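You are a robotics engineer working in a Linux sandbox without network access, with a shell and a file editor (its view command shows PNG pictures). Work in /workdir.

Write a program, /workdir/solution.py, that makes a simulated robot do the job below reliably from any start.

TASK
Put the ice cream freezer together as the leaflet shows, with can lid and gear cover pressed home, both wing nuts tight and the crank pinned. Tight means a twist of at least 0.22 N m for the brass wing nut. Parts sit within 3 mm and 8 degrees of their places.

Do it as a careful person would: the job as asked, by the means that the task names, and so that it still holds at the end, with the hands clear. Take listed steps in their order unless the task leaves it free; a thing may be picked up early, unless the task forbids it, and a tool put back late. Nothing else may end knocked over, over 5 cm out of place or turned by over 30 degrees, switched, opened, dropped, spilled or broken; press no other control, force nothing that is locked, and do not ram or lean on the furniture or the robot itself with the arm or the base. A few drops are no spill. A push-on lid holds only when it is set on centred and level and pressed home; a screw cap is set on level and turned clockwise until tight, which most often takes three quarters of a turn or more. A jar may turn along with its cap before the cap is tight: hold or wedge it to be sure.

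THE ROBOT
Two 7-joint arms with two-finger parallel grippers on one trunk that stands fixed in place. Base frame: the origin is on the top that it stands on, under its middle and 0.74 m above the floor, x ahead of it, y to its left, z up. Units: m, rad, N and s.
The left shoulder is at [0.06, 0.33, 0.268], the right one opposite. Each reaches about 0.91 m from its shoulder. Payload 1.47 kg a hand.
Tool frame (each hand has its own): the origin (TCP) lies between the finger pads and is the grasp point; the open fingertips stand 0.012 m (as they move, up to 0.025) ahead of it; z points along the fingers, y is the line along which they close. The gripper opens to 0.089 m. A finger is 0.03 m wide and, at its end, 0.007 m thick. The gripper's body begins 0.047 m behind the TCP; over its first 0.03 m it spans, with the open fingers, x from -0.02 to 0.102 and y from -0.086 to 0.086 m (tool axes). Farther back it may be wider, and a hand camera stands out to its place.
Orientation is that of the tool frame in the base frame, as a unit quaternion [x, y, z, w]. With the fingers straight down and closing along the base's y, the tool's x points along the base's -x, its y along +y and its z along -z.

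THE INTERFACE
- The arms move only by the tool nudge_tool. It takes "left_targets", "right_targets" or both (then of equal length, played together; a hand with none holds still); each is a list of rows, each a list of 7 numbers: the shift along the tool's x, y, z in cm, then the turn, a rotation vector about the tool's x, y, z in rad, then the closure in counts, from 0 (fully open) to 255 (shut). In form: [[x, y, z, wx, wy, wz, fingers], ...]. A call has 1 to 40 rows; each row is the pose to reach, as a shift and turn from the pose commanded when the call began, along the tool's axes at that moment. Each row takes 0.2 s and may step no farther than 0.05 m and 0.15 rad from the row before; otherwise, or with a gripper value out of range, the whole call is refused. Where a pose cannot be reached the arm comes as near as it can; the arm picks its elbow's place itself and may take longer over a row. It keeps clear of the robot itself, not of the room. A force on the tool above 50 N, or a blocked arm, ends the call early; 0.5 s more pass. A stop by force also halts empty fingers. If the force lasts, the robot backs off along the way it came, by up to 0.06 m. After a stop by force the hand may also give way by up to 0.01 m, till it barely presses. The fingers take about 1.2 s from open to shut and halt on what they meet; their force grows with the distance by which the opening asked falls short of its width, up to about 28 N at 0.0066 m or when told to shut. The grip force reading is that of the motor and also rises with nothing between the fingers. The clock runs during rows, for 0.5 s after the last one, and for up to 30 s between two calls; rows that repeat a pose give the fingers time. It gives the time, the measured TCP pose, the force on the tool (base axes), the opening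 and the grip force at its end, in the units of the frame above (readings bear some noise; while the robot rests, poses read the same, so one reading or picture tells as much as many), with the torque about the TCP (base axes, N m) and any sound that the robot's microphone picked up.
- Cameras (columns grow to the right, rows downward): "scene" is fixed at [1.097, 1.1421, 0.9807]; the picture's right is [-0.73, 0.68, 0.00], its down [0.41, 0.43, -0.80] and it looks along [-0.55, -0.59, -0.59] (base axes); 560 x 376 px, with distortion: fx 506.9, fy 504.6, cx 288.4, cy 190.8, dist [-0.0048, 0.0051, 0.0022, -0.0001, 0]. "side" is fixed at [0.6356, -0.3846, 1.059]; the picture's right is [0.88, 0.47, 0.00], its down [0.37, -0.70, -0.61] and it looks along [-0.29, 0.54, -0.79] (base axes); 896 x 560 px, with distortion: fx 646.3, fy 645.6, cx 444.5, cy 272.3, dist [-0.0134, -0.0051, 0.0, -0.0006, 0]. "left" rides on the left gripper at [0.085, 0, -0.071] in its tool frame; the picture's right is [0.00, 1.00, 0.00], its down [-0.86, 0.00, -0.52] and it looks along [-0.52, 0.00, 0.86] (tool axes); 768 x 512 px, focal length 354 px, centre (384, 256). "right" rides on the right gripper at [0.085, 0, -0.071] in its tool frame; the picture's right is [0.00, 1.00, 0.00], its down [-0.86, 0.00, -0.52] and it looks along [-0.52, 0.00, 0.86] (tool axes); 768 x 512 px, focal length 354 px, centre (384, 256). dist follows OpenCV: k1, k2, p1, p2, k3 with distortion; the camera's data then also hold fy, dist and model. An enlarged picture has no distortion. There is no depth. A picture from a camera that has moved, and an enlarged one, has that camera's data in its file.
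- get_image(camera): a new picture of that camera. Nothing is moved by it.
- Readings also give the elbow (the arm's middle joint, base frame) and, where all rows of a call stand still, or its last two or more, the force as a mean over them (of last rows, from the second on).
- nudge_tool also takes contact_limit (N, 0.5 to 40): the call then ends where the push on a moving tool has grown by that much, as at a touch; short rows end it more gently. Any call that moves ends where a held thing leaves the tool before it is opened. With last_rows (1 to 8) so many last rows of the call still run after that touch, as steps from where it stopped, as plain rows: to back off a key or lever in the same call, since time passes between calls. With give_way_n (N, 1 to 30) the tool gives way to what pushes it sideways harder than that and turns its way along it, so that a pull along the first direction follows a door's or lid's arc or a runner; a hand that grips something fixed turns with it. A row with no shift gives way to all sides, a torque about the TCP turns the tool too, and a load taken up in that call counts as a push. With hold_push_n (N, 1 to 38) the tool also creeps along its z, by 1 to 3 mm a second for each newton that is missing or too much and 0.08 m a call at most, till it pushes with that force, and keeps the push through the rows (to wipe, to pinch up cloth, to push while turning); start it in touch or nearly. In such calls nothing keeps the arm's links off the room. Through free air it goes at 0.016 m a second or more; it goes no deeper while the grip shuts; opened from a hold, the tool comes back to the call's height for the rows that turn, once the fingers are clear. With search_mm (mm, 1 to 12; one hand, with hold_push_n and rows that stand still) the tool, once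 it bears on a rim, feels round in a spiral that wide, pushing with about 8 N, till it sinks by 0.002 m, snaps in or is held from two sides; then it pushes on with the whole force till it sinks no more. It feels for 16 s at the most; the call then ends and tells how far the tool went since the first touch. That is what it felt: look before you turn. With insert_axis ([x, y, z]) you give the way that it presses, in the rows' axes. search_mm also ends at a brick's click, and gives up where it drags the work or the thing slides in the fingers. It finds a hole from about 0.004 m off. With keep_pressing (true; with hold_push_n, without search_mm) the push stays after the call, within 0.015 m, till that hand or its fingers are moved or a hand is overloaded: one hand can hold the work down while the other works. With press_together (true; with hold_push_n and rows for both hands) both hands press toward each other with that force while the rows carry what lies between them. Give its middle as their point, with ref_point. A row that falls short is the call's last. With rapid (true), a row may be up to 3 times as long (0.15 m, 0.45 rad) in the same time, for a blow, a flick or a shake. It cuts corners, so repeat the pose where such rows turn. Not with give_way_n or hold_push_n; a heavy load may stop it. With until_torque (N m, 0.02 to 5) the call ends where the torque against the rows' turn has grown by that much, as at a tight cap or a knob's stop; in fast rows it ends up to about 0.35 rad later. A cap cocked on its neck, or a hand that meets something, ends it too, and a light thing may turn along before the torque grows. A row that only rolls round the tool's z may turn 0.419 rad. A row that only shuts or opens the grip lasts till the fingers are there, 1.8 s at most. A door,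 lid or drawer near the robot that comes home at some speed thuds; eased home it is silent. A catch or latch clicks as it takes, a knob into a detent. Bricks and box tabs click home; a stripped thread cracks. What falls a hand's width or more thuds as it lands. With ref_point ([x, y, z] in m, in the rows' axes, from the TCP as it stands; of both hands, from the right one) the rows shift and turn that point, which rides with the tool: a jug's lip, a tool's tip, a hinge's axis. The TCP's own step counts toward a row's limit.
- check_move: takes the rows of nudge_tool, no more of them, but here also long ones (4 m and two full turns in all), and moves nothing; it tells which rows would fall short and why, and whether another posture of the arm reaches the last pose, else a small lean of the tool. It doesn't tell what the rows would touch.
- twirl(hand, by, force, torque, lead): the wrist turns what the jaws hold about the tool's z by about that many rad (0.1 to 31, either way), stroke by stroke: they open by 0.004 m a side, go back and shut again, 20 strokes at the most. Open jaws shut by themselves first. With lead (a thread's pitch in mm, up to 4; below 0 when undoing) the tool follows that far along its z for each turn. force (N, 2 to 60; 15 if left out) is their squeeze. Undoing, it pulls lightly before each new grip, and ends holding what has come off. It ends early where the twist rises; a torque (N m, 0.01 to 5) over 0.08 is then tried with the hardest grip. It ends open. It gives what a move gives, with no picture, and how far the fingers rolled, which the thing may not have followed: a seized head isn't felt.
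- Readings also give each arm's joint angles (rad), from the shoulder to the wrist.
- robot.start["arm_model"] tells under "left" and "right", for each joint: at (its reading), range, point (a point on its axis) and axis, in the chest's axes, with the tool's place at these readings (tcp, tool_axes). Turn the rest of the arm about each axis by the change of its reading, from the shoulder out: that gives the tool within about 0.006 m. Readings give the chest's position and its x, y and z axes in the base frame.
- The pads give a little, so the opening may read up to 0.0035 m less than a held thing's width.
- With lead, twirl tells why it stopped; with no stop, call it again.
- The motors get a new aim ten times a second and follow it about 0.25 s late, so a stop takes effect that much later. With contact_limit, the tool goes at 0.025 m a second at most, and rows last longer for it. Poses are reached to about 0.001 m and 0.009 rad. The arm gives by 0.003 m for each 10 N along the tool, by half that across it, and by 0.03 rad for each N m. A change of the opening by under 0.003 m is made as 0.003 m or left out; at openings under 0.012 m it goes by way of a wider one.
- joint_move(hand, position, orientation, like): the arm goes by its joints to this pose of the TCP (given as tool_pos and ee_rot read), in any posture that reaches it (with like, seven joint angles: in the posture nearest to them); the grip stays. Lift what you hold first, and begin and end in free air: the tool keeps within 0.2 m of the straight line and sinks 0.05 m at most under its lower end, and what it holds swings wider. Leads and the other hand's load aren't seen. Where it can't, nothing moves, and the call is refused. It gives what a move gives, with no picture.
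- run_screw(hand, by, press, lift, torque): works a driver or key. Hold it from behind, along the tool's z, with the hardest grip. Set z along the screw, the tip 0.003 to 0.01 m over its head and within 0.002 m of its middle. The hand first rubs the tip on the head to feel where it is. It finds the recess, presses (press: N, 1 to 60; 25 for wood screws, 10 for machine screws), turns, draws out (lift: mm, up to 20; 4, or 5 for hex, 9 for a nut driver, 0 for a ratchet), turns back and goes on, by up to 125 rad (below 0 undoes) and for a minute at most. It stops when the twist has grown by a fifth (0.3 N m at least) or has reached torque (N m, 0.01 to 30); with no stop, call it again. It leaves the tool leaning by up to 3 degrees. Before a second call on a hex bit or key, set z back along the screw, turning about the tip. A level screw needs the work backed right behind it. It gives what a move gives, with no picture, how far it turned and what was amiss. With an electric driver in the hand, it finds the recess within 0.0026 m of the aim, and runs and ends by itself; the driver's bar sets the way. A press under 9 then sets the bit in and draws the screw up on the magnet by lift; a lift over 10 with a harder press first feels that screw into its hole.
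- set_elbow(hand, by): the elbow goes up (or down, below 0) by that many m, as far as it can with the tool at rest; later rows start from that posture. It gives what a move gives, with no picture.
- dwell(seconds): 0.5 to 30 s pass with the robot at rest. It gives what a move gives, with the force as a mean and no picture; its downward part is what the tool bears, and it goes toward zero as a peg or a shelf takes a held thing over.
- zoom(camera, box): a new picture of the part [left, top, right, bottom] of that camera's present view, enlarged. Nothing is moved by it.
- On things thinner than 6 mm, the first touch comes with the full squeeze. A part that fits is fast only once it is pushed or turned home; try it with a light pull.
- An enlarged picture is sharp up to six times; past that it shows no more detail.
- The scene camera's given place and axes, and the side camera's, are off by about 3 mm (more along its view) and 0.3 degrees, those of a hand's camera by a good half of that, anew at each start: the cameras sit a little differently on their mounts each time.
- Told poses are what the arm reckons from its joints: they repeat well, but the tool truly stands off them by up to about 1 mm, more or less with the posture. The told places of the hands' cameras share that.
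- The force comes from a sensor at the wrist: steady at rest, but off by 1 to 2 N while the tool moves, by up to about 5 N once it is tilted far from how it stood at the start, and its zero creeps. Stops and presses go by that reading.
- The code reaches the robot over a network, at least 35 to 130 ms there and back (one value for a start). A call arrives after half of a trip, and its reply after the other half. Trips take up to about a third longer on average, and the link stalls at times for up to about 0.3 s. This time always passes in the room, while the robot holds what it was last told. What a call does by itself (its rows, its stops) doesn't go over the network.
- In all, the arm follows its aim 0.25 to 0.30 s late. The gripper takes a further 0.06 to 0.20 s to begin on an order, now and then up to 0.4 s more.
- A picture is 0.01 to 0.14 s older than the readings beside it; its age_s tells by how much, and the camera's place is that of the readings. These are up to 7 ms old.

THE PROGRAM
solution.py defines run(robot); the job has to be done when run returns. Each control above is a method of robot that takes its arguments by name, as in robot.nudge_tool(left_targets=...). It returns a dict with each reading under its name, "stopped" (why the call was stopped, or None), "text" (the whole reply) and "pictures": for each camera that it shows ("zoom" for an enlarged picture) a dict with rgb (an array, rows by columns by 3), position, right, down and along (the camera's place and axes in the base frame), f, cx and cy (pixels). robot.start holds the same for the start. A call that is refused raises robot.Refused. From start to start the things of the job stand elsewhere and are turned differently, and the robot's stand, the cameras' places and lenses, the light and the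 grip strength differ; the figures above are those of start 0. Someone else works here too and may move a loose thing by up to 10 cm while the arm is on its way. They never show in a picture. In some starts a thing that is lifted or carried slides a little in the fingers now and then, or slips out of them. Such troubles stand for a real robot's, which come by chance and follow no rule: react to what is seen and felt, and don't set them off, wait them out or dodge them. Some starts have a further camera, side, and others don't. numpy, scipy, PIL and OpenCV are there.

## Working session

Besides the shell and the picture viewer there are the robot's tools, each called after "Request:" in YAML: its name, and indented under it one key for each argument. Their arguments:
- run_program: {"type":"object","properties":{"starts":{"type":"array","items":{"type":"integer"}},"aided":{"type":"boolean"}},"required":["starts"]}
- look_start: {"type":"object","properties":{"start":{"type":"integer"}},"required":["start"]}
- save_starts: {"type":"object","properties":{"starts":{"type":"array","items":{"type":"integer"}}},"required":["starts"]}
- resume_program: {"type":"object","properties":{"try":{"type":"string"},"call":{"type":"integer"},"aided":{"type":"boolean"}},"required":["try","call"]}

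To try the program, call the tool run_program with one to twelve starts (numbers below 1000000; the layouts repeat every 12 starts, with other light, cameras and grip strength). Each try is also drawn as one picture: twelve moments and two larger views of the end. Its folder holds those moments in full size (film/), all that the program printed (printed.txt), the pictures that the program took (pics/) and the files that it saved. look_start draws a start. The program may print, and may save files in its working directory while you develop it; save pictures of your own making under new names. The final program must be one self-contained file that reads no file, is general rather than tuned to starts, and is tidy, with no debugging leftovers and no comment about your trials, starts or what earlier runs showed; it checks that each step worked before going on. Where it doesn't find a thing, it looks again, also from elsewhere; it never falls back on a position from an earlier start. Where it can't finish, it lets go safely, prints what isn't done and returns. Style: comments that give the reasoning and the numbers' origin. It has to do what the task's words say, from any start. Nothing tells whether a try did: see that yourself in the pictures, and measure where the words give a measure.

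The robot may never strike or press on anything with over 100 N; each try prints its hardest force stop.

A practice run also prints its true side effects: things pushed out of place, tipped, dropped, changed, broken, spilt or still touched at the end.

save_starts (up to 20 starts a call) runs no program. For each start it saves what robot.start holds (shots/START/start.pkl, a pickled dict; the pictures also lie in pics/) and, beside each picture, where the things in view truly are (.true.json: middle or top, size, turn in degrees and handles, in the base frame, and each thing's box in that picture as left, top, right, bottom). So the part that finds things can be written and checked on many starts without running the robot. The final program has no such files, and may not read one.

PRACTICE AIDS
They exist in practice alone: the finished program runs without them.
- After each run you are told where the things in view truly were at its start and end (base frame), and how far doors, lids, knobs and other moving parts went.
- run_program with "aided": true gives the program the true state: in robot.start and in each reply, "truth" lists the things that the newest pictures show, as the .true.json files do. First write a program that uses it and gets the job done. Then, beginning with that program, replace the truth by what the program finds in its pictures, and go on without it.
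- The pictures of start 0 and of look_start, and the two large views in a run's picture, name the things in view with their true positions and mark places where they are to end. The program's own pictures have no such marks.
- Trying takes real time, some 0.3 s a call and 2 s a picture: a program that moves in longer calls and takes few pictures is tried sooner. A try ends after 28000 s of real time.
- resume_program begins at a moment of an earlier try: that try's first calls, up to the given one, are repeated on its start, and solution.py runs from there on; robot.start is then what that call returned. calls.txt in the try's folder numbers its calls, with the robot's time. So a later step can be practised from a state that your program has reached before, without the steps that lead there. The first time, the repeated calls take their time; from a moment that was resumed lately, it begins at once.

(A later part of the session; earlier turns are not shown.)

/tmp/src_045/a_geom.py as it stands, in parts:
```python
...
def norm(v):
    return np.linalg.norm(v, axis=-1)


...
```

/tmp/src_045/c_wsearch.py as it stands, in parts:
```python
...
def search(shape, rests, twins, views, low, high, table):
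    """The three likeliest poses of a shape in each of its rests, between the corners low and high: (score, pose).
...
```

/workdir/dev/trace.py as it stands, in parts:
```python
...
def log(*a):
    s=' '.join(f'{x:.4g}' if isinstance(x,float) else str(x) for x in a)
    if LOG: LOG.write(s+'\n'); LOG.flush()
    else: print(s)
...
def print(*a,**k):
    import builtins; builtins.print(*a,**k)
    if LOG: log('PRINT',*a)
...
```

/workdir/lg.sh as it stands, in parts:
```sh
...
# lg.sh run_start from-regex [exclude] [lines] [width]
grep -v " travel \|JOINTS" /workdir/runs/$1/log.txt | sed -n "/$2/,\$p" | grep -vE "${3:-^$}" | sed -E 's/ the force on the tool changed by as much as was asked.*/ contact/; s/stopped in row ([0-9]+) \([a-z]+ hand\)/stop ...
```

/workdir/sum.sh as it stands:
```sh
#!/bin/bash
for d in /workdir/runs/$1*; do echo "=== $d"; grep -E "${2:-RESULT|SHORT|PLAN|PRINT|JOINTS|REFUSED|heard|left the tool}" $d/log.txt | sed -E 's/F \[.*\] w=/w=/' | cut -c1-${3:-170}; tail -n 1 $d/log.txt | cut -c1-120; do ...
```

```bash
cd /workdir; ./sum.sh 045 "leant|REFUSED" | grep -v "^[0-9]* t=.* travel l .*w=[0-9.]*  $" | cut -c1-200; sed -n '/INSTALL nut 1/,$p' runs/045_start95/log.txt | grep -v JOINTS | sed -E 's/ the force on the tool changed by as much as was asked.*/ contact/; s/ +/ /g' | head -70 | cut -c1-210
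```

```text
=== /workdir/runs/045_start88
=== /workdir/runs/045_start89
=== /workdir/runs/045_start90
=== /workdir/runs/045_start91
=== /workdir/runs/045_start92
=== /workdir/runs/045_start93
=== /workdir/runs/045_start94
=== /workdir/runs/045_start95
381 t=669.0 travel r [ 458.9 -559.7  456.1] F [ 0.3 -0.2 -0.1] M [0.03 0.05 0.01] w=88.8  
=== /workdir/runs/045_start96
=== /workdir/runs/045_start97
#### INSTALL nut 1
PLAN nut 1 cost 20.1 right grip 21 stop [170. 40. 13.] 102.8s
221 t=424.8 travel l [386.4 479.3 343. ] F [ 0.8 -0.4 -0.5] M [ 0.04 0.11 -0.02] w=27.1 
222 t=426.8 travel l [286.7 757.8 380.7] F [ 0.2 -0.2 -0.6] M [0.04 0.03 0.02] w=27.1 
223 t=428.2 jaws r [ 458.2 -560.8 455.5] F [ 0.5 -0.6 -0.1] M [0.09 0.08 0.02] w=59.7 
224 t=434.6 travel r [ 426.5 -140.5 331.4] F [0.2 0. 0. ] M [-0.01 0.03 0.01] w=59.7 
225 t=437.3 travel r [103. 5.5 226.3] F [ 0.3 -0.3 0.1] M [0.05 0.04 0.02] w=59.7 
226 t=438.8 travel r [ 57.5 137.2 96.2] F [ 0.3 -0.4 0.2] M [0.06 0.05 0.02] w=59.7 
 fit#70 locate nut n=1 q=[0.77] d= [ 1.09 0.06 -0.32] r= [ 0.11 0.07 -0.42]
229 t=441.1 close_in r [ 60.7 139.2 60.9] F [-0.1 -0.4 0.6] M [ 0.06 -0.02 0.02] w=59.7 
 fit#71 locate nut n=1 q=[0.77] d= [ 0.06 0.02 -0.12] r= [ 0.07 -0. -0.09]
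232 t=444.9 close_in r [ 61.9 140.9 24.2] F [-0.1 -0.6 0. ] M [ 0.09 -0.02 0.02] w=59.7 {'contact_limit': 6} 
233 t=446.8 jaws r [ 61.9 141. 24.6] F [-0.2 -1.2 2.7] M [ 0.04 -0.02 0.01] w=47.9 
234 t=448.4 lift r [ 61.7 140.9 64.2] F [ 0.2 -0.3 0.2] M [0.05 0.04 0.01] w=47.9 
 fit#72 rate nut n=1 q=[0.69] d= [ 0.3 -0. 0.27] r= [-0.46 -0.11 -0.16]
 fit#73 rate nut n=1 q=[0.72] d= [ 0.25 -0.03 0.34] r= [-0.55 -0.08 -0.3 ]
236 t=456.5 travel r [155. 4.2 54.1] F [ 0.3 -0.2 -0.5] M [0. 0.05 0. ] w=47.9 
237 t=459.1 travel r [178.9 40.1 65.3] F [0. 0. 0.] M [ 0. -0.01 0.02] w=15.2 stopped in row 8 (right hand): the held thing left the tool; the commanded pose is now the measured one
PRINT the nut 1 is not where it was; trying again
239 t=463.3 recover r [199.8 41. 111.3] F [0. 0.5 0.2] M [-0.07 0. 0.05] w=0.0 {'contact_limit': 15} 
240 t=465.6 travel r [145. 40.5 266.9] F [ 0.3 -0.8 -0.3] M [0.1 0.01 0.06] w=0.0 
241 t=467.7 jaws r [145.1 40.5 266.5] F [ 0.4 -0.9 -0.2] M [0.12 0.02 0.07] w=88.8 
243 t=472.1 travel r [107. 15.5 279.9] F [0.1 0. 0.2] M [-0.01 0.01 0.02] w=88.8 
 detect nut 1 2 (0,) [array([201., 34., 9.]), array([202., 32., 9.])] 1.5s
245 t=479.0 travel r [204.7 26.9 109.2] F [ 0.4 -0.1 0.2] M [0.01 0.06 0.01] w=88.8 
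248 t=482.5 travel r [204.1 26.7 169.4] F [ 0.1 -0.2 0.4] M [0.04 0.02 0.01] w=88.8 
249 t=489.4 travel r [191.5 34. 168.8] F [ 0.2 -0.4 0.1] M [0.06 0.04 0. ] w=88.8 
250 t=490.5 travel r [191.3 33.7 108.3] F [0.2 0.4 0.7] M [-0.05 0.04 0.01] w=88.8 
 detect nut 1 2 [array([201., 33., 9.]), array([201., 33., 9.])] 5.1s
 fit#74 examine nut n=2 q=[0.65 0.74] d= [-0.02 -0.59 -0.19] r= [0.12 0.17 0.68]
 fit#75 examine nut n=2 q=[0.65 0.75] d= [ 0.03 0.05 -0.2 ] r= [ 0.03 0.18 -0.39]
PLAN nut 1 cost 12.0 right grip 20 stop [201. 33. 0.] 7.7s
253 t=506.5 jaws r [191.4 33.9 108.4] F [0.4 0.3 0.3] M [-0.04 0.05 0. ] w=60.1 
254 t=509.0 travel r [231.5 -47.9 147.4] F [-0.1 0.3 -0.3] M [-0.05 0.02 0.04] w=60.1 
255 t=510.6 travel r [242.5 48.2 90.2] F [0.2 0.4 0.1] M [-0.06 0.02 0.05] w=60.1 
 fit#76 locate nut n=1 q=[0.77] d= [-0.01 0.28 0.11] r= [-0.01 -0.01 0.46]
258 t=512.8 close_in r [224. 42.6 61.5] F [0.1 0.3 0.2] M [-0.04 0. 0.04] w=60.1 
 fit#77 locate nut n=1 q=[0.87] d= [-0.06 0.18 0.27] r= [-0.16 0.22 -0.09]
261 t=516.6 close_in r [206.5 35.1 26.2] F [ 0.3 0.5 -0.1] M [-0.07 0.06 0.05] w=60.1 {'contact_limit': 6} 
262 t=518.5 jaws r [206.9 35.4 27.9] F [0.5 1.2 3.2] M [-0.05 0.03 0.08] w=46.9 
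263 t=520.1 lift r [206.7 36.4 67. ] F [0.5 0.6 0.1] M [-0.06 0.05 0.04] w=46.9 
 fit#78 rate nut n=1 q=[0.77] d= [-0.65 -0.05 -0.24] r= [-0.16 -0.07 0.28]
 fit#79 rate nut n=1 q=[0.79] d= [-0.66 -0.06 -0.23] r= [-0.15 -0.1 0.23]
265 t=527.8 travel r [267.5 1.5 56.4] F [-0.1 0.3 -0.3] M [-0.05 -0.01 0.04] w=46.9 
266 t=533.7 travel r [660.3 -52.4 212.4] F [ 0. -1.1 -0.5] M [ 0.14 -0.01 0.1 ] w=46.5 
267 t=534.7 travel r [670.4 -59.3 222.8] F [ 0. -0.9 -0.5] M [ 0.11 -0.02 0.08] w=46.5 
268 t=536.9 travel r [ 725.2 -114.5 313.6] F [ 0.1 -1.3 -0.6] M [ 0.13 -0.06 0.14] w=15.2 heard: thud | stopped in row 9 (right hand): the held thing left the tool; the commanded pose is now the measured one
PRINT the nut 1 is not where it was; trying again
270 t=541.3 travel r [ 718.9 -132.6 266.5] F [ 0.3 -1.1 -0.4] M [0.16 0.02 0.08] w=0.0 
271 t=543.2 jaws r [ 718.7 -132.3 266.4] F [ 0.1 -1.1 -0.4] M [ 0.17 -0.01 0.06] w=88.8 
273 t=545.4 travel r [ 647.8 -142.5 272.7] F [ 0. -1.2 -0.2] M [ 0.18 -0.01 0.05] w=88.8 
 detect nut 1 2 (0,) [] 0.4s
275 t=547.5 travel r [ 718.7 -226. 264.6] F [-0.4 -1.2 -0.9] M [ 0.21 -0.08 0.04] w=88.8 
 detect nut 1 3 (0,) [] 0.5s
277 t=550.1 travel r [719.4 -35. 280.3] F [ 0.1 -0.8 0.1] M [0.1 0.02 0.05] w=88.8 
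 detect nut 1 3 (0,) [] 0.6s
279 t=552.2 travel r [ 663.3 -366. 388.5] F [ 0.3 -0.6 -0.3] M [0.08 0.05 0.03] w=88.8 
280 t=553.5 travel r [ 458.2 -560.8 456.8] F [ 0.4 -0.2 0.6] M [0.04 0.08 0.01] w=88.8 
281 t=555.4 travel l [681.2 424.6 429.8] F [-1. 0.4 -0.4] M [-0.03 -0.15 -0.04] w=27.1 
282 t=557.2 travel l [716.6 -82.5 264.7] F [ 0.5 -0.1 -0.8] M [-0.01 0.04 0. ] w=27.1 
283 t=559.0 jaws l [717.7 -81.9 265. ] F [ 0.5 0. -0.5] M [-0.02 0.06 -0.01] w=88.8 
 detect nut 1 3 (0,) [] 0.6s
285 t=561.8 travel l [649.1 -71.8 272. ] F [ 1.2 0. -0.9] M [-0.05 0.13 -0.08] w=88.8 
 detect nut 1 3 (0,) [] 0.6s
287 t=563.8 travel l [717.4 11.5 262.2] F [ 1.2 -0.6 -0.3] M [ 0.04 0.12 -0.06] w=88.8 
 detect nut 1 3 (0,) [] 0.6s
297 t=567.0 travel l [424.4 447.1 413.3] F [ 0.3 0. -1.1] M [-0.04 0. 0.01] w=88.8 
299 t=569.5 travel l [231. 636.1 398.5] F [-0.4 0.3 -0.5] M [-0.02 -0.07 0. ] w=88.8 
301 t=572.4 travel l [289.4 756.3 380.8] F [ 1.3 -0.6 0. ] M [0.06 0.13 0.02] w=88.8 
302 t=575.0 travel r [ 363. -181.4 446.3] F [ 0.1 -0.8 -0.2] M [0.14 0.01 0.04] w=88.8 
```

```bash
cd /workdir; cat > dev/carry.py <<'EOF'
import sys,re,glob,numpy as np
rows=[]
for f in sorted(sum((glob.glob(f'/workdir/runs/{r}_start*/log.txt') for r in sys.argv[1:]),[])):
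    n=int(re.search(r'start(\d+)',f)[1]); yaw,*o={1:(0,-.27,-.4,-.47,-1.),6:(-45,-.27,-.4,-.48,-1.),9:(-45,-.32,-.24,-.42,-1.15)}.get(n%12,(0,-.22,-.45,-.52,-.95))
    N=np.array([(np.cos(np.radians(yaw+90*k)),np.sin(np.radians(yaw+90*k))) for k in range(4)])
    path=None; part=''
    for l in open(f):
        if l.startswith('#### INSTALL'): part=l[13:].strip()
        m=re.match(r'(\d+) t=([\d.]+) (\w+) ([lr]) \[([^]]*)\]',l)
        if not m: continue
        p=np.array(m[5].split(),float)/1e3; t=float(m[2])
        if m[3]=='lift' and path is None: path=[p]; t0=t; side=m[4]; c0=m[1]
        elif path is not None and m[4]==side:
            if m[3] in('travel','upend','lift'): path.append(p)
            if m[3] not in('travel','upend','lift') or 'left the tool' in l:
                P=np.array(path); L=np.linalg.norm(np.diff(P,axis=0),axis=1).sum(); d=np.linalg.norm(P[-1]-P[0])
                rows.append((f.split('/')[3],part,c0,m[3],round(L,2),round(d,2),round((P[:,:2]@N.T-o).min(),2),round(P[:,2].max(),2),round(t-t0),'DROP' if 'left the tool' in l else '')); path=None
print(len(rows),'carries; total length %.1f straight %.1f'%(sum(r[4] for r in rows),sum(r[5] for r in rows)),'drops',sum(bool(r[9]) for r in rows))
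for r in rows:
    if r[4]>r[5]+.35 or r[6]<.02 or r[9]: print(*r)
EOF
python3 dev/carry.py 041 044 045
```

```text
342 carries; total length 160.7 straight 95.6 drops 10
041_start78 nut 1 264 lay 0.88 0.31 0.07 0.3 31 
041_start78 nut 2 510 lay 0.59 0.04 0.05 0.25 24 
041_start78 nut 2 607 sight 0.56 0.22 0.0 0.36 14 
041_start80 can 53 sight 0.65 0.24 0.22 0.57 33 
041_start80 lid 161 sight 1.0 0.42 0.24 0.47 25 
041_start80 frame 203 sight 0.73 0.3 0.26 0.53 14 
041_start80 nut 1 231 travel 0.08 0.08 0.07 0.08 3 DROP
041_start80 nut 1 338 travel 0.05 0.05 0.22 0.12 6 DROP
041_start81 can 39 sight 0.68 0.26 0.14 0.57 20 
041_start81 dasher 99 travel 0.19 0.18 0.09 0.24 7 DROP
041_start81 dasher 125 sight 0.63 0.44 -0.02 0.49 25 
041_start81 frame 213 sight 0.73 0.27 0.21 0.54 17 
041_start81 nut 1 275 lay 0.83 0.01 0.08 0.25 48 
041_start81 crank 742 sight 1.35 0.26 0.22 0.76 28 
041_start82 can 52 sight 0.79 0.31 0.18 0.63 26 
041_start82 nut 1 246 sight 0.99 0.33 0.09 0.53 39 
041_start83 nut 1 239 lay 0.48 0.01 0.32 0.31 23 
041_start83 nut 1 266 sight 0.65 0.27 0.33 0.31 25 
041_start84 can 52 sight 0.82 0.36 0.19 0.63 30 
041_start84 frame 183 sight 0.79 0.27 0.16 0.54 23 
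041_start84 nut 2 431 sight 0.71 0.28 0.01 0.47 23 
041_start85 crank 685 travel 0.61 0.54 -0.02 0.09 17 DROP
041_start85 crank 782 sight 1.06 0.41 0.04 0.47 29 
041_start85 crank 907 travel 0.16 0.16 0.26 0.18 8 DROP
041_start86 nut 1 262 sight 0.77 0.33 -0.03 0.41 17 
041_start86 nut 2 429 lay 0.68 0.24 0.04 0.31 28 
041_start86 gear 602 sight 0.77 0.29 0.07 0.54 20 
041_start87 nut 2 404 lay 0.41 0.03 -0.05 0.22 19 
044_start78 nut 1 291 lay 0.9 0.31 0.07 0.29 27 
044_start78 nut 1 374 travel 0.14 0.14 0.2 0.07 5 DROP
044_start78 nut 2 638 sight 0.91 0.26 -0.22 0.34 28 
044_start79 dasher 85 lay 0.59 0.05 -0.09 0.13 16 
044_start79 nut 1 282 sight 0.94 0.36 -0.03 0.51 19 
044_start79 nut 2 434 lay 0.33 0.17 0.0 0.13 20 
044_start79 nut 2 465 sight 0.51 0.26 0.01 0.35 15 
044_start82 can 52 sight 0.66 0.31 0.18 0.57 19 
044_start82 nut 2 363 lay 0.38 0.02 0.08 0.23 17 
044_start85 nut 2 455 lay 0.47 0.02 0.06 0.3 17 
044_start85 crank 693 lay 0.67 0.59 -0.02 0.1 22 
045_start88 can 53 sight 1.36 0.29 0.06 0.5 51 
045_start88 nut 1 243 sight 0.89 0.36 -0.03 0.47 20 
045_start88 cover 601 sight 0.76 0.39 0.04 0.48 18 
045_start89 can 52 sight 0.66 0.31 0.18 0.57 20 
045_start90 nut 1 277 lay 0.9 0.31 0.07 0.29 26 
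045_start90 nut 2 481 lay 0.51 0.03 0.05 0.31 32 
045_start90 nut 2 514 sight 0.92 0.24 -0.11 0.49 23 
045_start91 nut 1 203 lay 0.55 0.19 0.08 0.31 18 
045_start91 nut 1 231 sight 0.96 0.35 -0.01 0.53 20 
045_start91 nut 2 388 sight 0.79 0.22 -0.09 0.42 18 
045_start92 can 53 sight 0.65 0.24 0.22 0.57 37 
045_start92 lid 137 sight 0.93 0.43 0.04 0.39 28 
045_start92 frame 181 sight 0.71 0.3 0.26 0.52 15 
045_start92 crank 1005 travel 0.23 0.23 0.19 0.23 16 DROP
045_start92 crank 1086 travel 0.13 0.13 0.3 0.12 4 DROP
045_start93 frame 199 sight 0.73 0.27 0.21 0.54 18 
045_start93 nut 2 430 lay 0.45 0.03 -0.11 0.13 21 
045_start93 crank 692 lay 0.6 0.19 0.18 0.27 19 
045_start94 can 52 sight 0.66 0.31 0.18 0.57 19 
045_start94 nut 2 398 lay 0.6 0.03 0.0 0.35 23 
045_start95 nut 1 234 travel 0.21 0.15 0.28 0.07 11 DROP
045_start95 nut 1 263 travel 0.63 0.59 -0.21 0.31 17 DROP
045_start96 frame 176 sight 0.79 0.27 0.17 0.54 21 
045_start96 nut 1 265 sight 0.69 0.33 0.11 0.45 28 
045_start96 nut 2 407 lay 0.45 0.0 0.06 0.21 40 
045_start96 nut 2 476 sight 0.71 0.28 0.01 0.46 23 
045_start97 nut 1 262 sight 0.83 0.35 0.07 0.51 22 
045_start97 crank 676 lay 0.67 0.59 -0.02 0.1 23 
045_start97 crank 708 sight 0.93 0.43 0.03 0.31 29 
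```

```bash
cd /workdir; for s in 89 97; do n=$(grep -n "has slipped" runs/045_start$s/log.txt | cut -d: -f1); grep -n "PLAN nut 2" runs/045_start$s/log.txt; sed -n "$((n-7)),$((n+14))p" runs/045_start$s/log.txt | grep -v JOINTS | sed -E 's/ the force on the tool changed by as much as was asked.*/ contact/; s/ +/ /g' | cut -c1-190; echo; done
```

```text
371:PLAN nut 2 cost 13.9 left grip 4 stop [453. 347.   9.] 44.2s
395:PLAN nut 2 cost 8.3 left grip 3 stop [441. 350.   0.] 6.3s
463:PLAN nut 2 cost 4.7 left grip 0 stop False 2.2s
403 t=734.0 travel l [442.1 351.2 191.4] F [ 0.2 -0.5 -0.9] M [-0.05 0.04 -0.01] w=46.8 
404 t=735.0 travel l [441.8 350.8 190.9] F [-0.1 -0.4 -0.7] M [-0.03 0.01 0.01] w=46.8 
405 t=737.0 travel l [441.9 350.6 71.5] F [-0.2 -0.3 -0.9] M [-0.06 0. 0.03] w=46.8 
 fit#96 rate nut n=1 q=[0.8] d= [ 0.24 -0.02 0.18] r= [ 0.15 0.52 -0.33]
 fit#97 rate nut n=1 q=[0.78] d= [ 0.28 -0.03 0.3 ] r= [ 0.22 0.6 -0.34]
407 t=739.4 lay l [441.4 351.2 36.6] F [-0.1 -0.5 -0.6] M [-0.01 0. 0.02] w=46.8 {'contact_limit': 8} 
408 t=741.7 lay l [442. 350.7 27.7] F [ 0.1 -1. -0.8] M [-0.01 0.04 -0.02] w=33.8 {'contact_limit': 3} stopped in row 9 (left hand): the held thing left the tool; the commanded pose is now t
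PRINT the nut 2 has slipped in the fingers; trying again
410 t=746.1 recover l [442.1 350.9 68.1] F [-0.1 -0.4 -1.1] M [-0.09 0.03 0.02] w=4.0 {'contact_limit': 15} 
411 t=751.1 travel l [441.9 350.6 71.1] F [-0.1 -0.4 -0.9] M [-0.06 0.02 0.02] w=4.0 
 fit#98 rate nut n=1 q=[0.] d= [ 0.02 0. -0. ] r= [ 0. -0. -0.01]
 fit#99 rate nut n=1 q=[0.01] d= [ 0.12 -0.04 -0.58] r= [-0.04 -0.44 -0.03]
 fit#100 rate nut n=1 q=[0.] d= [ 0. -0.03 -0.14] r= [-0.01 -0.05 0.01]
 fit#101 rate nut n=1 q=[0.01] d= [ 0.05 -0.03 -0.68] r= [-0. -0.49 0.01]
 fit#102 rate nut n=1 q=[0.01] d= [ 0.01 -0.01 -0.06] r= [-0.01 -0.03 0.01]
 fit#103 rate nut n=1 q=[0.02] d= [-0.11 0. 0.36] r= [ 0. 0.56 -0. ]
 fit#104 rate nut n=1 q=[0.] d= [-0.03 -0.01 0.39] r= [-0.02 0.14 -0.01]
 fit#105 rate nut n=1 q=[0.01] d= [ 0.01 -0.02 -0. ] r= [-0.02 -0.4 0. ]
 fit#106 rate nut n=1 q=[0.] d= [ 0.02 0.02 -0.18] r= [ 0.01 0.11 -0.03]
 fit#107 rate nut n=1 q=[0.] d= [ 0.04 0. -0.16] r= [ 0. -0.14 0. ]
 fit#108 rate nut n=1 q=[0.02] d= [-0.03 -0.02 -0.18] r= [-0.01 0.04 -0.02]
 fit#109 rate nut n=1 q=[0.] d= [ 0.03 -0.01 -0.17] r= [-0. -0.23 0.01]

394:PLAN nut 2 cost 11.5 right grip 16 stop [390.  74.   9.] 73.1s
418:PLAN nut 2 cost 9.4 right grip 3 stop [381.  83.   0.] 4.2s
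483:PLAN nut 2 cost 4.2 left grip 0 stop False 1.5s
423 t=815.6 travel r [382. 81.5 132.4] F [-0.2 0. 0.6] M [-0.06 -0.1 -0.01] w=46.7 
424 t=817.2 travel r [382.7 81.5 72.2] F [-0.2 0. 0.6] M [-0.05 -0.1 -0.01] w=46.7 
425 t=818.0 travel r [382.7 81.3 72. ] F [-0.2 -0.1 0.7] M [-0.05 -0.11 -0.02] w=46.7 
 fit#103 rate nut n=1 q=[0.79] d= [ 0.16 0.01 -0.25] r= [-0.03 0.69 -0.11]
 fit#104 rate nut n=1 q=[0.76] d= [ 0.13 0. -0.41] r= [-0.05 0.68 -0.15]
427 t=820.3 lay r [382.3 81.7 38.4] F [-0.2 -0.2 0.7] M [-0.05 -0.11 -0.03] w=46.7 {'contact_limit': 8} 
428 t=822.9 lay r [382.7 82.1 31.5] F [-0.3 0. 1.3] M [-0.09 -0.14 -0.03] w=25.7 {'contact_limit': 3} stopped in row 9 (right hand): contact
PRINT the nut 2 has slipped in the fingers; trying again
430 t=827.0 recover r [382.1 81.9 71.1] F [-0.2 0. 0.7] M [-0.06 -0.09 0. ] w=3.2 {'contact_limit': 15} 
431 t=830.8 travel r [382.6 82.1 72.2] F [-0.1 0. 0.6] M [-0.05 -0.07 0.01] w=3.2 
 fit#105 rate nut n=1 q=[0.] d= [ 0.03 -0.03 -0.01] r= [-0. 0.01 0.11]
 fit#106 rate nut n=1 q=[0.] d= [ 0.08 0.01 -0.09] r= [-0. -0.22 -0.02]
 fit#107 rate nut n=1 q=[0.] d= [ 0.02 0.03 -0.12] r= [ 0.02 -0.02 -0.01]
 fit#108 rate nut n=1 q=[0.] d= [-0.01 -0.01 -0.12] r= [-0.01 0.01 0.02]
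 fit#109 rate nut n=1 q=[0.03] d= [0. 0. 0.11] r= [-0. -0.12 -0. ]
 fit#110 rate nut n=1 q=[0.] d= [ 0.05 -0.02 -0.38] r= [-0.02 0.04 -0. ]
 fit#111 rate nut n=1 q=[0.03] d= [ 0.18 0. -0.2 ] r= [ 0. -0.83 -0.03]
 fit#112 rate nut n=1 q=[0.] d= [ 0.01 -0.01 0.06] r= [-0. 0.11 0. ]
 fit#113 rate nut n=1 q=[0.] d= [-0.08 -0.01 0.43] r= [-0. 0.11 -0.02]
 fit#114 rate nut n=1 q=[0.] d= [-0.01 0. 0.01] r= [0.01 0.45 0.03]
 fit#115 rate nut n=1 q=[0.] d= [-0.03 -0.01 0.2 ] r= [-0. 0.05 -0. ]
 fit#116 rate nut n=1 q=[0.] d= [ 0.11 0.02 -0.27] r= [0.02 0.01 0.05]
```

```bash
cd /workdir && ls && wc -l src/*.py && diff -rq src /tmp/src_045; cat go.sh lg.sh sum.sh
```

```text
__pycache__
build.py
dev
go.sh
last.sh
lg.sh
pics
res.sh
runs
shots
solution.py
src
start0
sum.sh
   205 src/a_geom.py
    55 src/b_shapes.py
   209 src/c_vision.py
   215 src/c_wsearch.py
   305 src/d_arm.py
   211 src/e_hand.py
   210 src/f_parts.py
   194 src/g_plan.py
   375 src/h_job.py
   249 src/i_work.py
   268 src/j_fit.py
  2496 total
#!/bin/bash
# go.sh dev/x.py [ck]
cd /workdir; python3 build.py dev/layouts.py dev/common.py dev/trace.py "$@" && python3 -m py_compile solution.py
#!/bin/bash
# lg.sh run_start from-regex [exclude] [lines] [width]
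grep -v " travel \|JOINTS" /workdir/runs/$1/log.txt | sed -n "/$2/,\$p" | grep -vE "${3:-^$}" | sed -E 's/ the force on the tool changed by as much as was asked.*/ contact/; s/stopped in row ([0-9]+) \([a-z]+ hand\)/stop\1/; s/ M \[([^]]*) +([-0-9.]+) *\]/ Mz \2/; s/\{.contact_limit.: ([0-9.]+)\}/cl\1/; s/ +/ /g; s/\[ /[/g; s/ \]/]/g' | head -${4:-60} | cut -c1-${5:-170}
#!/bin/bash
for d in /workdir/runs/$1*; do echo "=== $d"; grep -E "${2:-RESULT|SHORT|PLAN|PRINT|JOINTS|REFUSED|heard|left the tool}" $d/log.txt | sed -E 's/F \[.*\] w=/w=/' | cut -c1-${3:-170}; tail -n 1 $d/log.txt | cut -c1-120; done
```

```bash
cd /workdir && cat src/d_arm.py
```

```text
# ---------------------------------------------------------------------------
# The robot's own body
# ---------------------------------------------------------------------------

OPEN = 0.0888                       # the fingers' widest opening
SHOULDER_GAP = .004                 # how near the shoulder may come to a thing: what their places may be off by
# The hand camera's pose in the tool frame, as the robot's description gives it.
MOUNT = move(.085, 0, -.071) @ turn(-EY * 31.13 * DEG) @ turn(EZ * 90 * DEG)

# The links as chains of balls, sized from pictures of the arm: link, first and
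# last middle, radius (mm) and count. They hold for the right arm with all joints
# at zero, from the middle of its foot; the left arm is its mirror image.
LINKS = [(0, (0, 0, 25), (0, 0, 25), 68, 1), (0, (0, 0, 70), (0, 0, 220), 49, 6),
         (1, (0, 0, 267), (0, 30, 267), 52, 2),
         (2, (0, 75, 264), (0, 75, 360), 49, 4), (2, (0, 97, 262), (0, 97, 360), 47, 4),
         (2, (0, 45, 380), (0, 0, 385), 50, 2), (2, (0, 0, 430), (0, 0, 430), 46, 1),
         (3, (0, 0, 470), (25, 30, 550), 47, 3), (3, (52, 30, 560), (52, 30, 560), 47, 1),
         (4, (52, -62, 560), (-25, -62, 635), 50, 4), (4, (-25, -25, 650), (-25, 0, 660), 47, 2),
         (4, (-25, 0, 700), (-25, 0, 740), 46, 2),
         (5, (-25, -8, 770), (-25, -52, 840), 40, 4), (5, (-25, -52, 872), (-25, -50, 903), 38, 2),
         (6, (-25, -15, 903), (-25, 15, 903), 42, 2), (6, (-63, 0, 900), (-101, 0, 898), 44, 2),
         (6, (-101, 0, 940), (-70, 0, 935), 42, 2)]

# The trunk: a mast that leans back from a plate on a round foot (x, y, z, radius).
TRUNK = np.array([(0, 0, 15, 52), *((x, 0, 80, 42) for x in (-90, -45, 0, 45)),
                  *((-25 - .233 * h, 0, 100 + h, 28) for h in range(30, 900, 35))]) * MM


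def fingertip(width):
    """How far the fingertips stand ahead of the TCP: they swing on links 0.055 m long."""
    return math.sqrt(.055 ** 2 - (width / 2 - .0089) ** 2) - .030


def hand_balls(width):
    """The hand as balls (x, y, z, radius) in the tool frame."""
    half, tip = width / 2 / MM, fingertip(width) / MM
    side = [(x, half + 3.5, tip - z, 3.5) for x in (-12.5, -4, 4, 12.5) for z in (3.5, 11, 19, 27, 35)]
    side += [(0, half + 6, tip - z, 7.5) for z in (19, 29, 39)]
    side += [(0, half + 11, tip - 48, 10), (0, half + 22, tip - 59, 11), (0, 44 + .76 * half, -44 - .55 * half, 10)]
    side += [(x, y, -55, 10) for x in (-15, 15) for y in (14, 43)]
    side += [(0, 28, -74, 28), (0, 22, -105, 33), (0, 16, -135, 39), (-52, 13, -88, 8), (-52, 13, -110, 8)]
    middle = [(94, 0, -80, 21), (70, 0, -98, 11), (50, 0, -112, 11), (0, 0, -170, 42)]
    return np.array(side + [(x, -y, z, r) for x, y, z, r in side] + middle) * MM


@functools.cache
def hand_shape(width):
    """What of the hand may hide things from its camera, a little oversized."""
    half, tip = width / 2 / MM, fingertip(width) / MM
    side = [box(-16, 16, half - .5, half + 8.5, tip - 42, tip), box(-10, 10, half, half + 14, tip - 45, tip - 11),
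            put(prism([(half, tip - 36), (half + 17, tip - 38), (58 + .76 * half, -40 - .55 * half), (8, -60)],
                      -16, 16)[..., [2, 0, 1]])]
    return Shape(*(('hand', put(faces, by=a)) for faces in side for a in (0, 180)),
                 ('hand', box(-27, 27, -55, 55, -100, -44)))


class FingerLines:
    """The four straight pieces of each open finger's outline, for checking the camera's mount."""

    def __init__(self):
        lines = np.array([((-14.05, 44.4, -26), (-14.05, 44.4, 6)), ((-12, 44.4, 10.05), (12, 44.4, 10.05)),
                          ((15, 47, 10.3), (15, 50.5, 10.3)), ((15, 52.15, -6), (15, 52.15, 8))]) * MM
        self.ends = np.concatenate([lines, lines * (1, -1, 1)])
        self.sides = np.tile([EX, -EX], (len(self.ends), 1, 1))
        self.sharp = np.ones(len(self.ends), bool)
        self.faces = np.zeros((0, 3, 3))
        self.middle, self.radius = MOUNT[:3, 3], 0


class Chain:
    """One arm's kinematics, for many postures at once."""

    def __init__(self, start, side):
        model = start['arm_model'][side]
        chest = move(*start['chest position'])
        chest[:3, :3] = np.array(start['chest axes']).T
        points, axes = apply(chest, model['point']), unit(np.array(model['axis']) @ chest[:3, :3].T)
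        tool = move(*apply(chest, model['tcp']))
        tool[:3, :3] = Rotation.from_matrix(chest[:3, :3] @ np.array(model['tool_axes']).T).as_matrix()
        for i, angle in enumerate(model['at']):         # turn every joint back to zero
            back = displaced(np.eye(4), np.r_[0, 0, 0, -angle * axes[i]], points[i])
            points[i + 1:], axes[i + 1:] = apply(back, points[i + 1:]), axes[i + 1:] @ back[:3, :3].T
            tool = back @ tool
        self.points, self.axes, self.tool = points, axes, tool
        self.low, self.high = np.array(model['range']).T
        self.cross = np.cross(np.eye(3), axes[:, None])
        self.mirror = np.sign(axes[0, 2])
        self.foot = points[0] * (1, 1, 0)
        balls = [(k, np.add(a, share * np.subtract(b, a)) * (1, self.mirror, 1) * MM + self.foot, r * MM)
                 for k, a, b, r, n in LINKS for share in np.linspace(0, 1, n)]
        self.link, self.middles, self.radii = (np.array(x) for x in zip(*balls))

    def frames(self, Q):
        """How each of the eight links is moved from the zero posture."""
        step = np.tile(np.eye(4), (len(Q), 7, 1, 1))
        step[..., :3, :3] += (np.sin(Q)[..., None, None] * self.cross
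                              + (1 - np.cos(Q))[..., None, None] * (self.cross @ self.cross))
        step[..., :3, 3] = self.points - (step[..., :3, :3] @ self.points[..., None])[..., 0]
        out = np.tile(np.eye(4), (len(Q), 8, 1, 1))
        for i in range(7):
            out[:, i + 1] = out[:, i] @ step[:, i]
        return out

    def pose(self, q):
        return self.frames(q[None])[0, 7] @ self.tool

    def balls(self, Q):
        """The middles of the links' balls, and the tool's poses."""
        F = self.frames(Q)
        links = F[:, self.link]
        return np.einsum('nkij,kj->nki', links[..., :3, :3], self.middles) + links[..., :3, 3], F[:, 7] @ self.tool

    def solve(self, T, Q, rounds):
        """Postures near Q that reach T, by the least joint motion as the robot does it, and which ones do."""
        for k in range(rounds + 1):
            F = self.frames(Q)
            tool = F[:, 7] @ self.tool
            spin = Rotation.from_matrix(T[:3, :3] @ tool[:, :3, :3].transpose(0, 2, 1)).as_rotvec()
            miss = np.c_[T[:3, 3] - tool[:, :3, 3], .2 * spin]
            size = norm(miss)
            if k == rounds or size.max() < 5e-5:
                return Q, size < 3e-4
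            axes = np.einsum('nkij,kj->nki', F[:, :7, :3, :3], self.axes)
            points = np.einsum('nkij,kj->nki', F[:, :7, :3, :3], self.points) + F[:, :7, :3, 3]
            J = np.concatenate([np.cross(axes, tool[:, None, :3, 3] - points), .2 * axes], 2)
            damping = (1e-5 + .002 * size + .05 * size ** 2)[:, None, None] * np.eye(6)
            step = (J @ np.linalg.solve(J.transpose(0, 2, 1) @ J + damping, miss[..., None]))[..., 0]
            step *= np.minimum(1, .5 / (np.abs(step).max(1, keepdims=True) + 1e-9))
            Q = np.clip(Q + step, self.low + .06, self.high - .06)

    def seeds(self, T):
        """Elbow-up postures that point roughly at T, with the shoulder and wrist turned in several ways."""
        toward = self.mirror * heading(T[:3, 3] - .2 * T[:3, 2] - self.foot)
        Q = np.array([(toward + swing, lean, -twist * swing, 1.8, roll, bend, 0)
                      for swing in (-1.5, -1.1, -.7, -.35, 0, .35, .7, 1.1, 1.5)
                      for lean, twist, roll, bend in ((-.25, .8, 0, 1.5), (.5, 1.3, 0, 1.5), (-.25, .8, 1.3, 1.3),
                                                      (-.25, .8, -1.3, 1.3), (-.25, .8, 0, 0))])
        Q = np.clip(Q, self.low + .1, self.high - .1)
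        have = (self.frames(Q)[:, 7] @ self.tool)[:, :3, :3].transpose(0, 2, 1) @ T[:3, :3]
        roll = np.arctan2(have[:, 1, 0] - have[:, 0, 1], have[:, 0, 0] + have[:, 1, 1])
        Q[:, 6] = roll * np.sign(self.axes[6] @ self.tool[:3, 2])
        other = Q[np.abs(Q[:, 6]) > 2.2]
        other[:, 6] -= 2 * math.pi * np.sign(other[:, 6])
        return np.clip(np.concatenate([Q, other]), self.low + .1, self.high - .1)


class Room:
    """What one arm has to keep clear of: things, the railing, the trunk and the other arm in a given posture."""

    def __init__(self, arm, things, other_joints):
        self.chain, self.walls = arm.chain, arm.job.walls
        self.tree = cKDTree(np.concatenate([apply(T, shape.cloud()[0]) for shape, T in things] + [[-9 * EZ]]),
                            balanced_tree=False)
        other = arm.other.chain
        middles, tool = other.balls(other_joints[None])
        far = hand_balls(OPEN)
        far = far[far[:, 3] > .007]
        self.bodies = np.r_[TRUNK, np.c_[middles[0], other.radii], np.c_[apply(tool[0], far[:, :3]), far[:, 3] + .015]]
        self.hand = far
        # The shoulder's bulge cannot dodge a thing, so the first joint cannot pass the angles at which it meets one.
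        angles, bulge = np.arange(self.chain.low[0], self.chain.high[0], .04), self.chain.link == 2
        middles = self.chain.balls(np.outer(angles, np.eye(7)[0]))[0][:, bulge]
        self.barred = angles[self._near(middles, self.chain.radii[bulge]).min(1) < SHOULDER_GAP]

    def holding(self, width, shape=None, hold=None):
        """The same room for the hand at an opening, and with a shape at the pose hold in it."""
        room = copy.copy(self)
        room.hand = hand_balls(width)
        if shape is not None:
            points = shape.cloud()[0]
            points = points[np.unique(np.round(points / (shape.radius / 7)), axis=0, return_index=True)[1]]
            room.hand = np.r_[room.hand, np.c_[apply(hold, points), np.zeros(len(points))]]
        return room

    @staticmethod
    def height(balls, tool):
        """How high the lowest of the balls is over the table, with the tool at a pose."""
        return (apply(tool, balls[:, :3])[:, 2] - balls[:, 3]).min()

    def _near(self, middles, radii):
        return self.tree.query(middles, distance_upper_bound=radii.max() + .04)[0] - radii

    def hand_gap(self, tools, table=0.0):
        """The least distance from the hand and its load to the things and to the height table."""
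        tools, radii = np.asarray(tools), self.hand[:, 3]
        middles = self.hand[:, :3] @ tools[:, :3, :3].transpose(0, 2, 1) + tools[:, None, :3, 3]
        gaps = np.minimum(self._near(middles, radii), middles[..., 2] - radii - table)
        return np.minimum(gaps.min(1), .04)

    def arm_gap(self, Q, margin=0.0):
        """The least spare distance of the links from everything, and of the hand from the robot, less a margin."""
        chain = self.chain
        middles, tools = chain.balls(Q)
        link, radii = chain.link, chain.radii
        hand = self.hand[:, :3] @ tools[:, :3, :3].transpose(0, 2, 1) + tools[:, None, :3, 3]

        def apart(a, ra, b, rb):
            square = (a ** 2).sum(-1)[..., None] + (b ** 2).sum(-1)[..., None, :] - 2 * a @ np.swapaxes(b, -1, -2)
            return (np.sqrt(np.maximum(square, 0)) - ra[:, None] - rb).min((1, 2))

        moving, outer, inner = link >= 2, link >= 5, link <= 2
        # The shoulder link's shape is known best, so it needs the least allowance, and no margin.
        allowance = np.where(link[moving] == 2, SHOULDER_GAP - margin, .012)
        gaps = [(self._near(middles[:, moving], radii[moving]) - allowance).min(1),
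                (middles[:, outer, 2] - radii[outer]).min(1) - .02,
                apart(middles[:, moving], radii[moving], self.bodies[:, :3], self.bodies[:, 3]) - .025,
                apart(hand, self.hand[:, 3], self.bodies[:, :3], self.bodies[:, 3]) - .028,
                apart(middles[:, outer], radii[outer], middles[:, inner], radii[inner]) - .015,
                apart(hand, self.hand[:, 3], middles[:, link <= 4], (radii + .013 * ~moving)[link <= 4]) - .012]
        # The railing round the table is 0.39 m high, and its posts are higher.
        beyond = np.concatenate([middles[:, moving], hand], 1)
        size = np.r_[radii[moving], self.hand[:, 3]]
        for normal, offset in self.walls:
            gaps.append((beyond @ normal - offset - size + np.clip(beyond[..., 2] - size - .41, 0, .06)).min(1))
        # Within 0.2 m of its back stand boxes and the like, up to 0.26 m high; the elbow stays above them.
        elbow, (normal, offset) = (link == 3) | (link == 4), self.walls[0]
        clear = np.maximum(middles[:, elbow] @ normal - offset - .2, middles[:, elbow, 2] - .26)
        gaps.append((clear - radii[elbow]).min(1))
        return np.minimum(np.min(gaps, 0) - margin, .04)

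    def postures(self, poses, now, start=None):
        """The best posture from which the tool can go straight through poses: (cost, first, last) or None."""
        chain = self.chain
        # Stretched out, the arm holds the point 0.25 m behind the TCP 0.72 m from its shoulder.
        if any(norm(apply(T, -.25 * EZ) - chain.points[1]) > .72 for T in poses):
            return None
        Q = np.r_[chain.seeds(poses[0]), now[None]] if start is None else start[None]
        Q, good = chain.solve(poses[0], Q, 25)
        if (np.abs(now[0] - self.barred) > .04).all():
            good &= ((Q[:, :1] - self.barred) * (now[0] - self.barred) > 0).all(1)
        Q = Q[good]
        Q = Q[np.unique(np.round(Q / .12).astype(int), axis=0, return_index=True)[1]]
        first, cost = Q, np.zeros(len(Q))
        for T in poses[:1] + line(poses, .05, .4):
            if not len(Q):
                return None
            before = Q
            Q, good = chain.solve(T, Q, 6)
            gap = self.arm_gap(Q)
            spare = np.minimum(Q - chain.low, chain.high - Q).min(1)
            good &= (gap > 0) & (spare > .09) & (Q[:, 3] > .3) & (np.abs(Q - before).max(1) < .6)
            # Dear are a tight fit, a joint near its end, and an elbow that is stretched, folded or far to the side.
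            here = (3 * np.clip(1 - gap / .03, 0, 1) ** 2 + 4 * np.clip(1 - spare / .45, 0, 1) ** 2
                    + 4 * np.clip(.8 - Q[:, 3], 0, 1) + 15 * np.clip(Q[:, 3] - 2.7, 0, 1)
                    + 2 * np.abs(np.sin(Q[:, 1]) * Q[:, 2]) + .15 * np.abs(Q[:, 4]))
            Q, first, cost = Q[good], first[good], np.maximum(cost, here)[good]
        if not len(Q):
            return None
        # With the upper arm upright the robot cannot tell the first joint's share from the third's.
        cost = cost + .25 * np.abs(first - now).max(1) + .15 * np.abs(first - now).sum(1) + (np.abs(first[:, 1]) < .05)
        k = cost.argmin()
        return cost[k], first[k], Q[k]

    def route(self, a, b, shunned=()):
        """Postures from a to b with free straight ways between them (two growing trees), or None."""
        chain, rng = self.chain, np.random.default_rng(len(shunned))
        ends, shunned = np.array([a, b]), np.reshape(shunned, (-1, 7))
        arm_ends, hand_ends = self.arm_gap(ends, .004), self.hand_gap(chain.balls(ends)[1])

        def free(p, q):
            """The share of the way from p to q that is free."""
            share = np.linspace(0, 1, int(np.abs(q - p) @ (.7, .7, .5, .5, .3, .3, .2) / .02) + 2)
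            Q = p + share[:, None] * (q - p)
            # Close to its ends a way need not be freer than they are.
            off = norm(Q[:, None] - ends)
            bad = ((self.arm_gap(Q, .004) < np.minimum(0, (arm_ends - .001 + .02 * off).min(1)))
                   | (self.hand_gap(chain.balls(Q)[1]) < np.minimum(.025, (hand_ends - .002 + .04 * off).min(1)))
                   | (norm(Q[:, None] - shunned).min(1, initial=9) < np.minimum(.4, off.min(1) / 2)))
            return share[max(bad.argmax() - 2, 0)] if bad.any() else 1

        if free(a, b) == 1:
            return [a, b]
        trees = [[[a]], [[b]]]
        for tree in trees:                  # going straight up first is most often the way out
            for _ in range(4):
                last = tree[-1][-1]
                Q, good = chain.solve(move(z=.06) @ chain.pose(last), last[None], 10)
                if good[0] and free(last, Q[0]) == 1:
                    tree.append(tree[-1] + [Q[0]])

        def grow(tree, goal):
            branch = min(tree, key=lambda way: norm(way[-1] - goal))
            share = free(branch[-1], goal)
            if share > 0:
                tree.append(branch + [branch[-1] + share * (goal - branch[-1])])
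            return share

        pairs = sorted(((p, q) for p in trees[0] for q in trees[1]), key=lambda pair: len(pair[0]) + len(pair[1]))
        way = next((p + q[::-1] for p, q in pairs if free(p[-1], q[-1]) == 1), None)
        for k in range(0 if way else 500):
            goal = trees[0][rng.integers(len(trees[0]))][-1], trees[1][rng.integers(len(trees[1]))][-1]
            goal = goal[0] + rng.random(7) * (goal[1] - goal[0]) + rng.normal(size=7) * (.15 + k / 800)
            goal = np.clip(goal, chain.low + .1, chain.high - .1)
            if grow(trees[k % 2], goal) > 0 and grow(trees[1 - k % 2], trees[k % 2][-1][-1]) == 1:
                way = trees[0][-1] + trees[1][-1][-2::-1]
                break
        if way is None:
            return None
        short = [0]
        while short[-1] < len(way) - 1:
            short.append(next(k for k in range(len(way) - 1, short[-1], -1)
                              if k == short[-1] + 1 or free(way[short[-1]], way[k]) == 1))
        return [way[k] for k in short]
```

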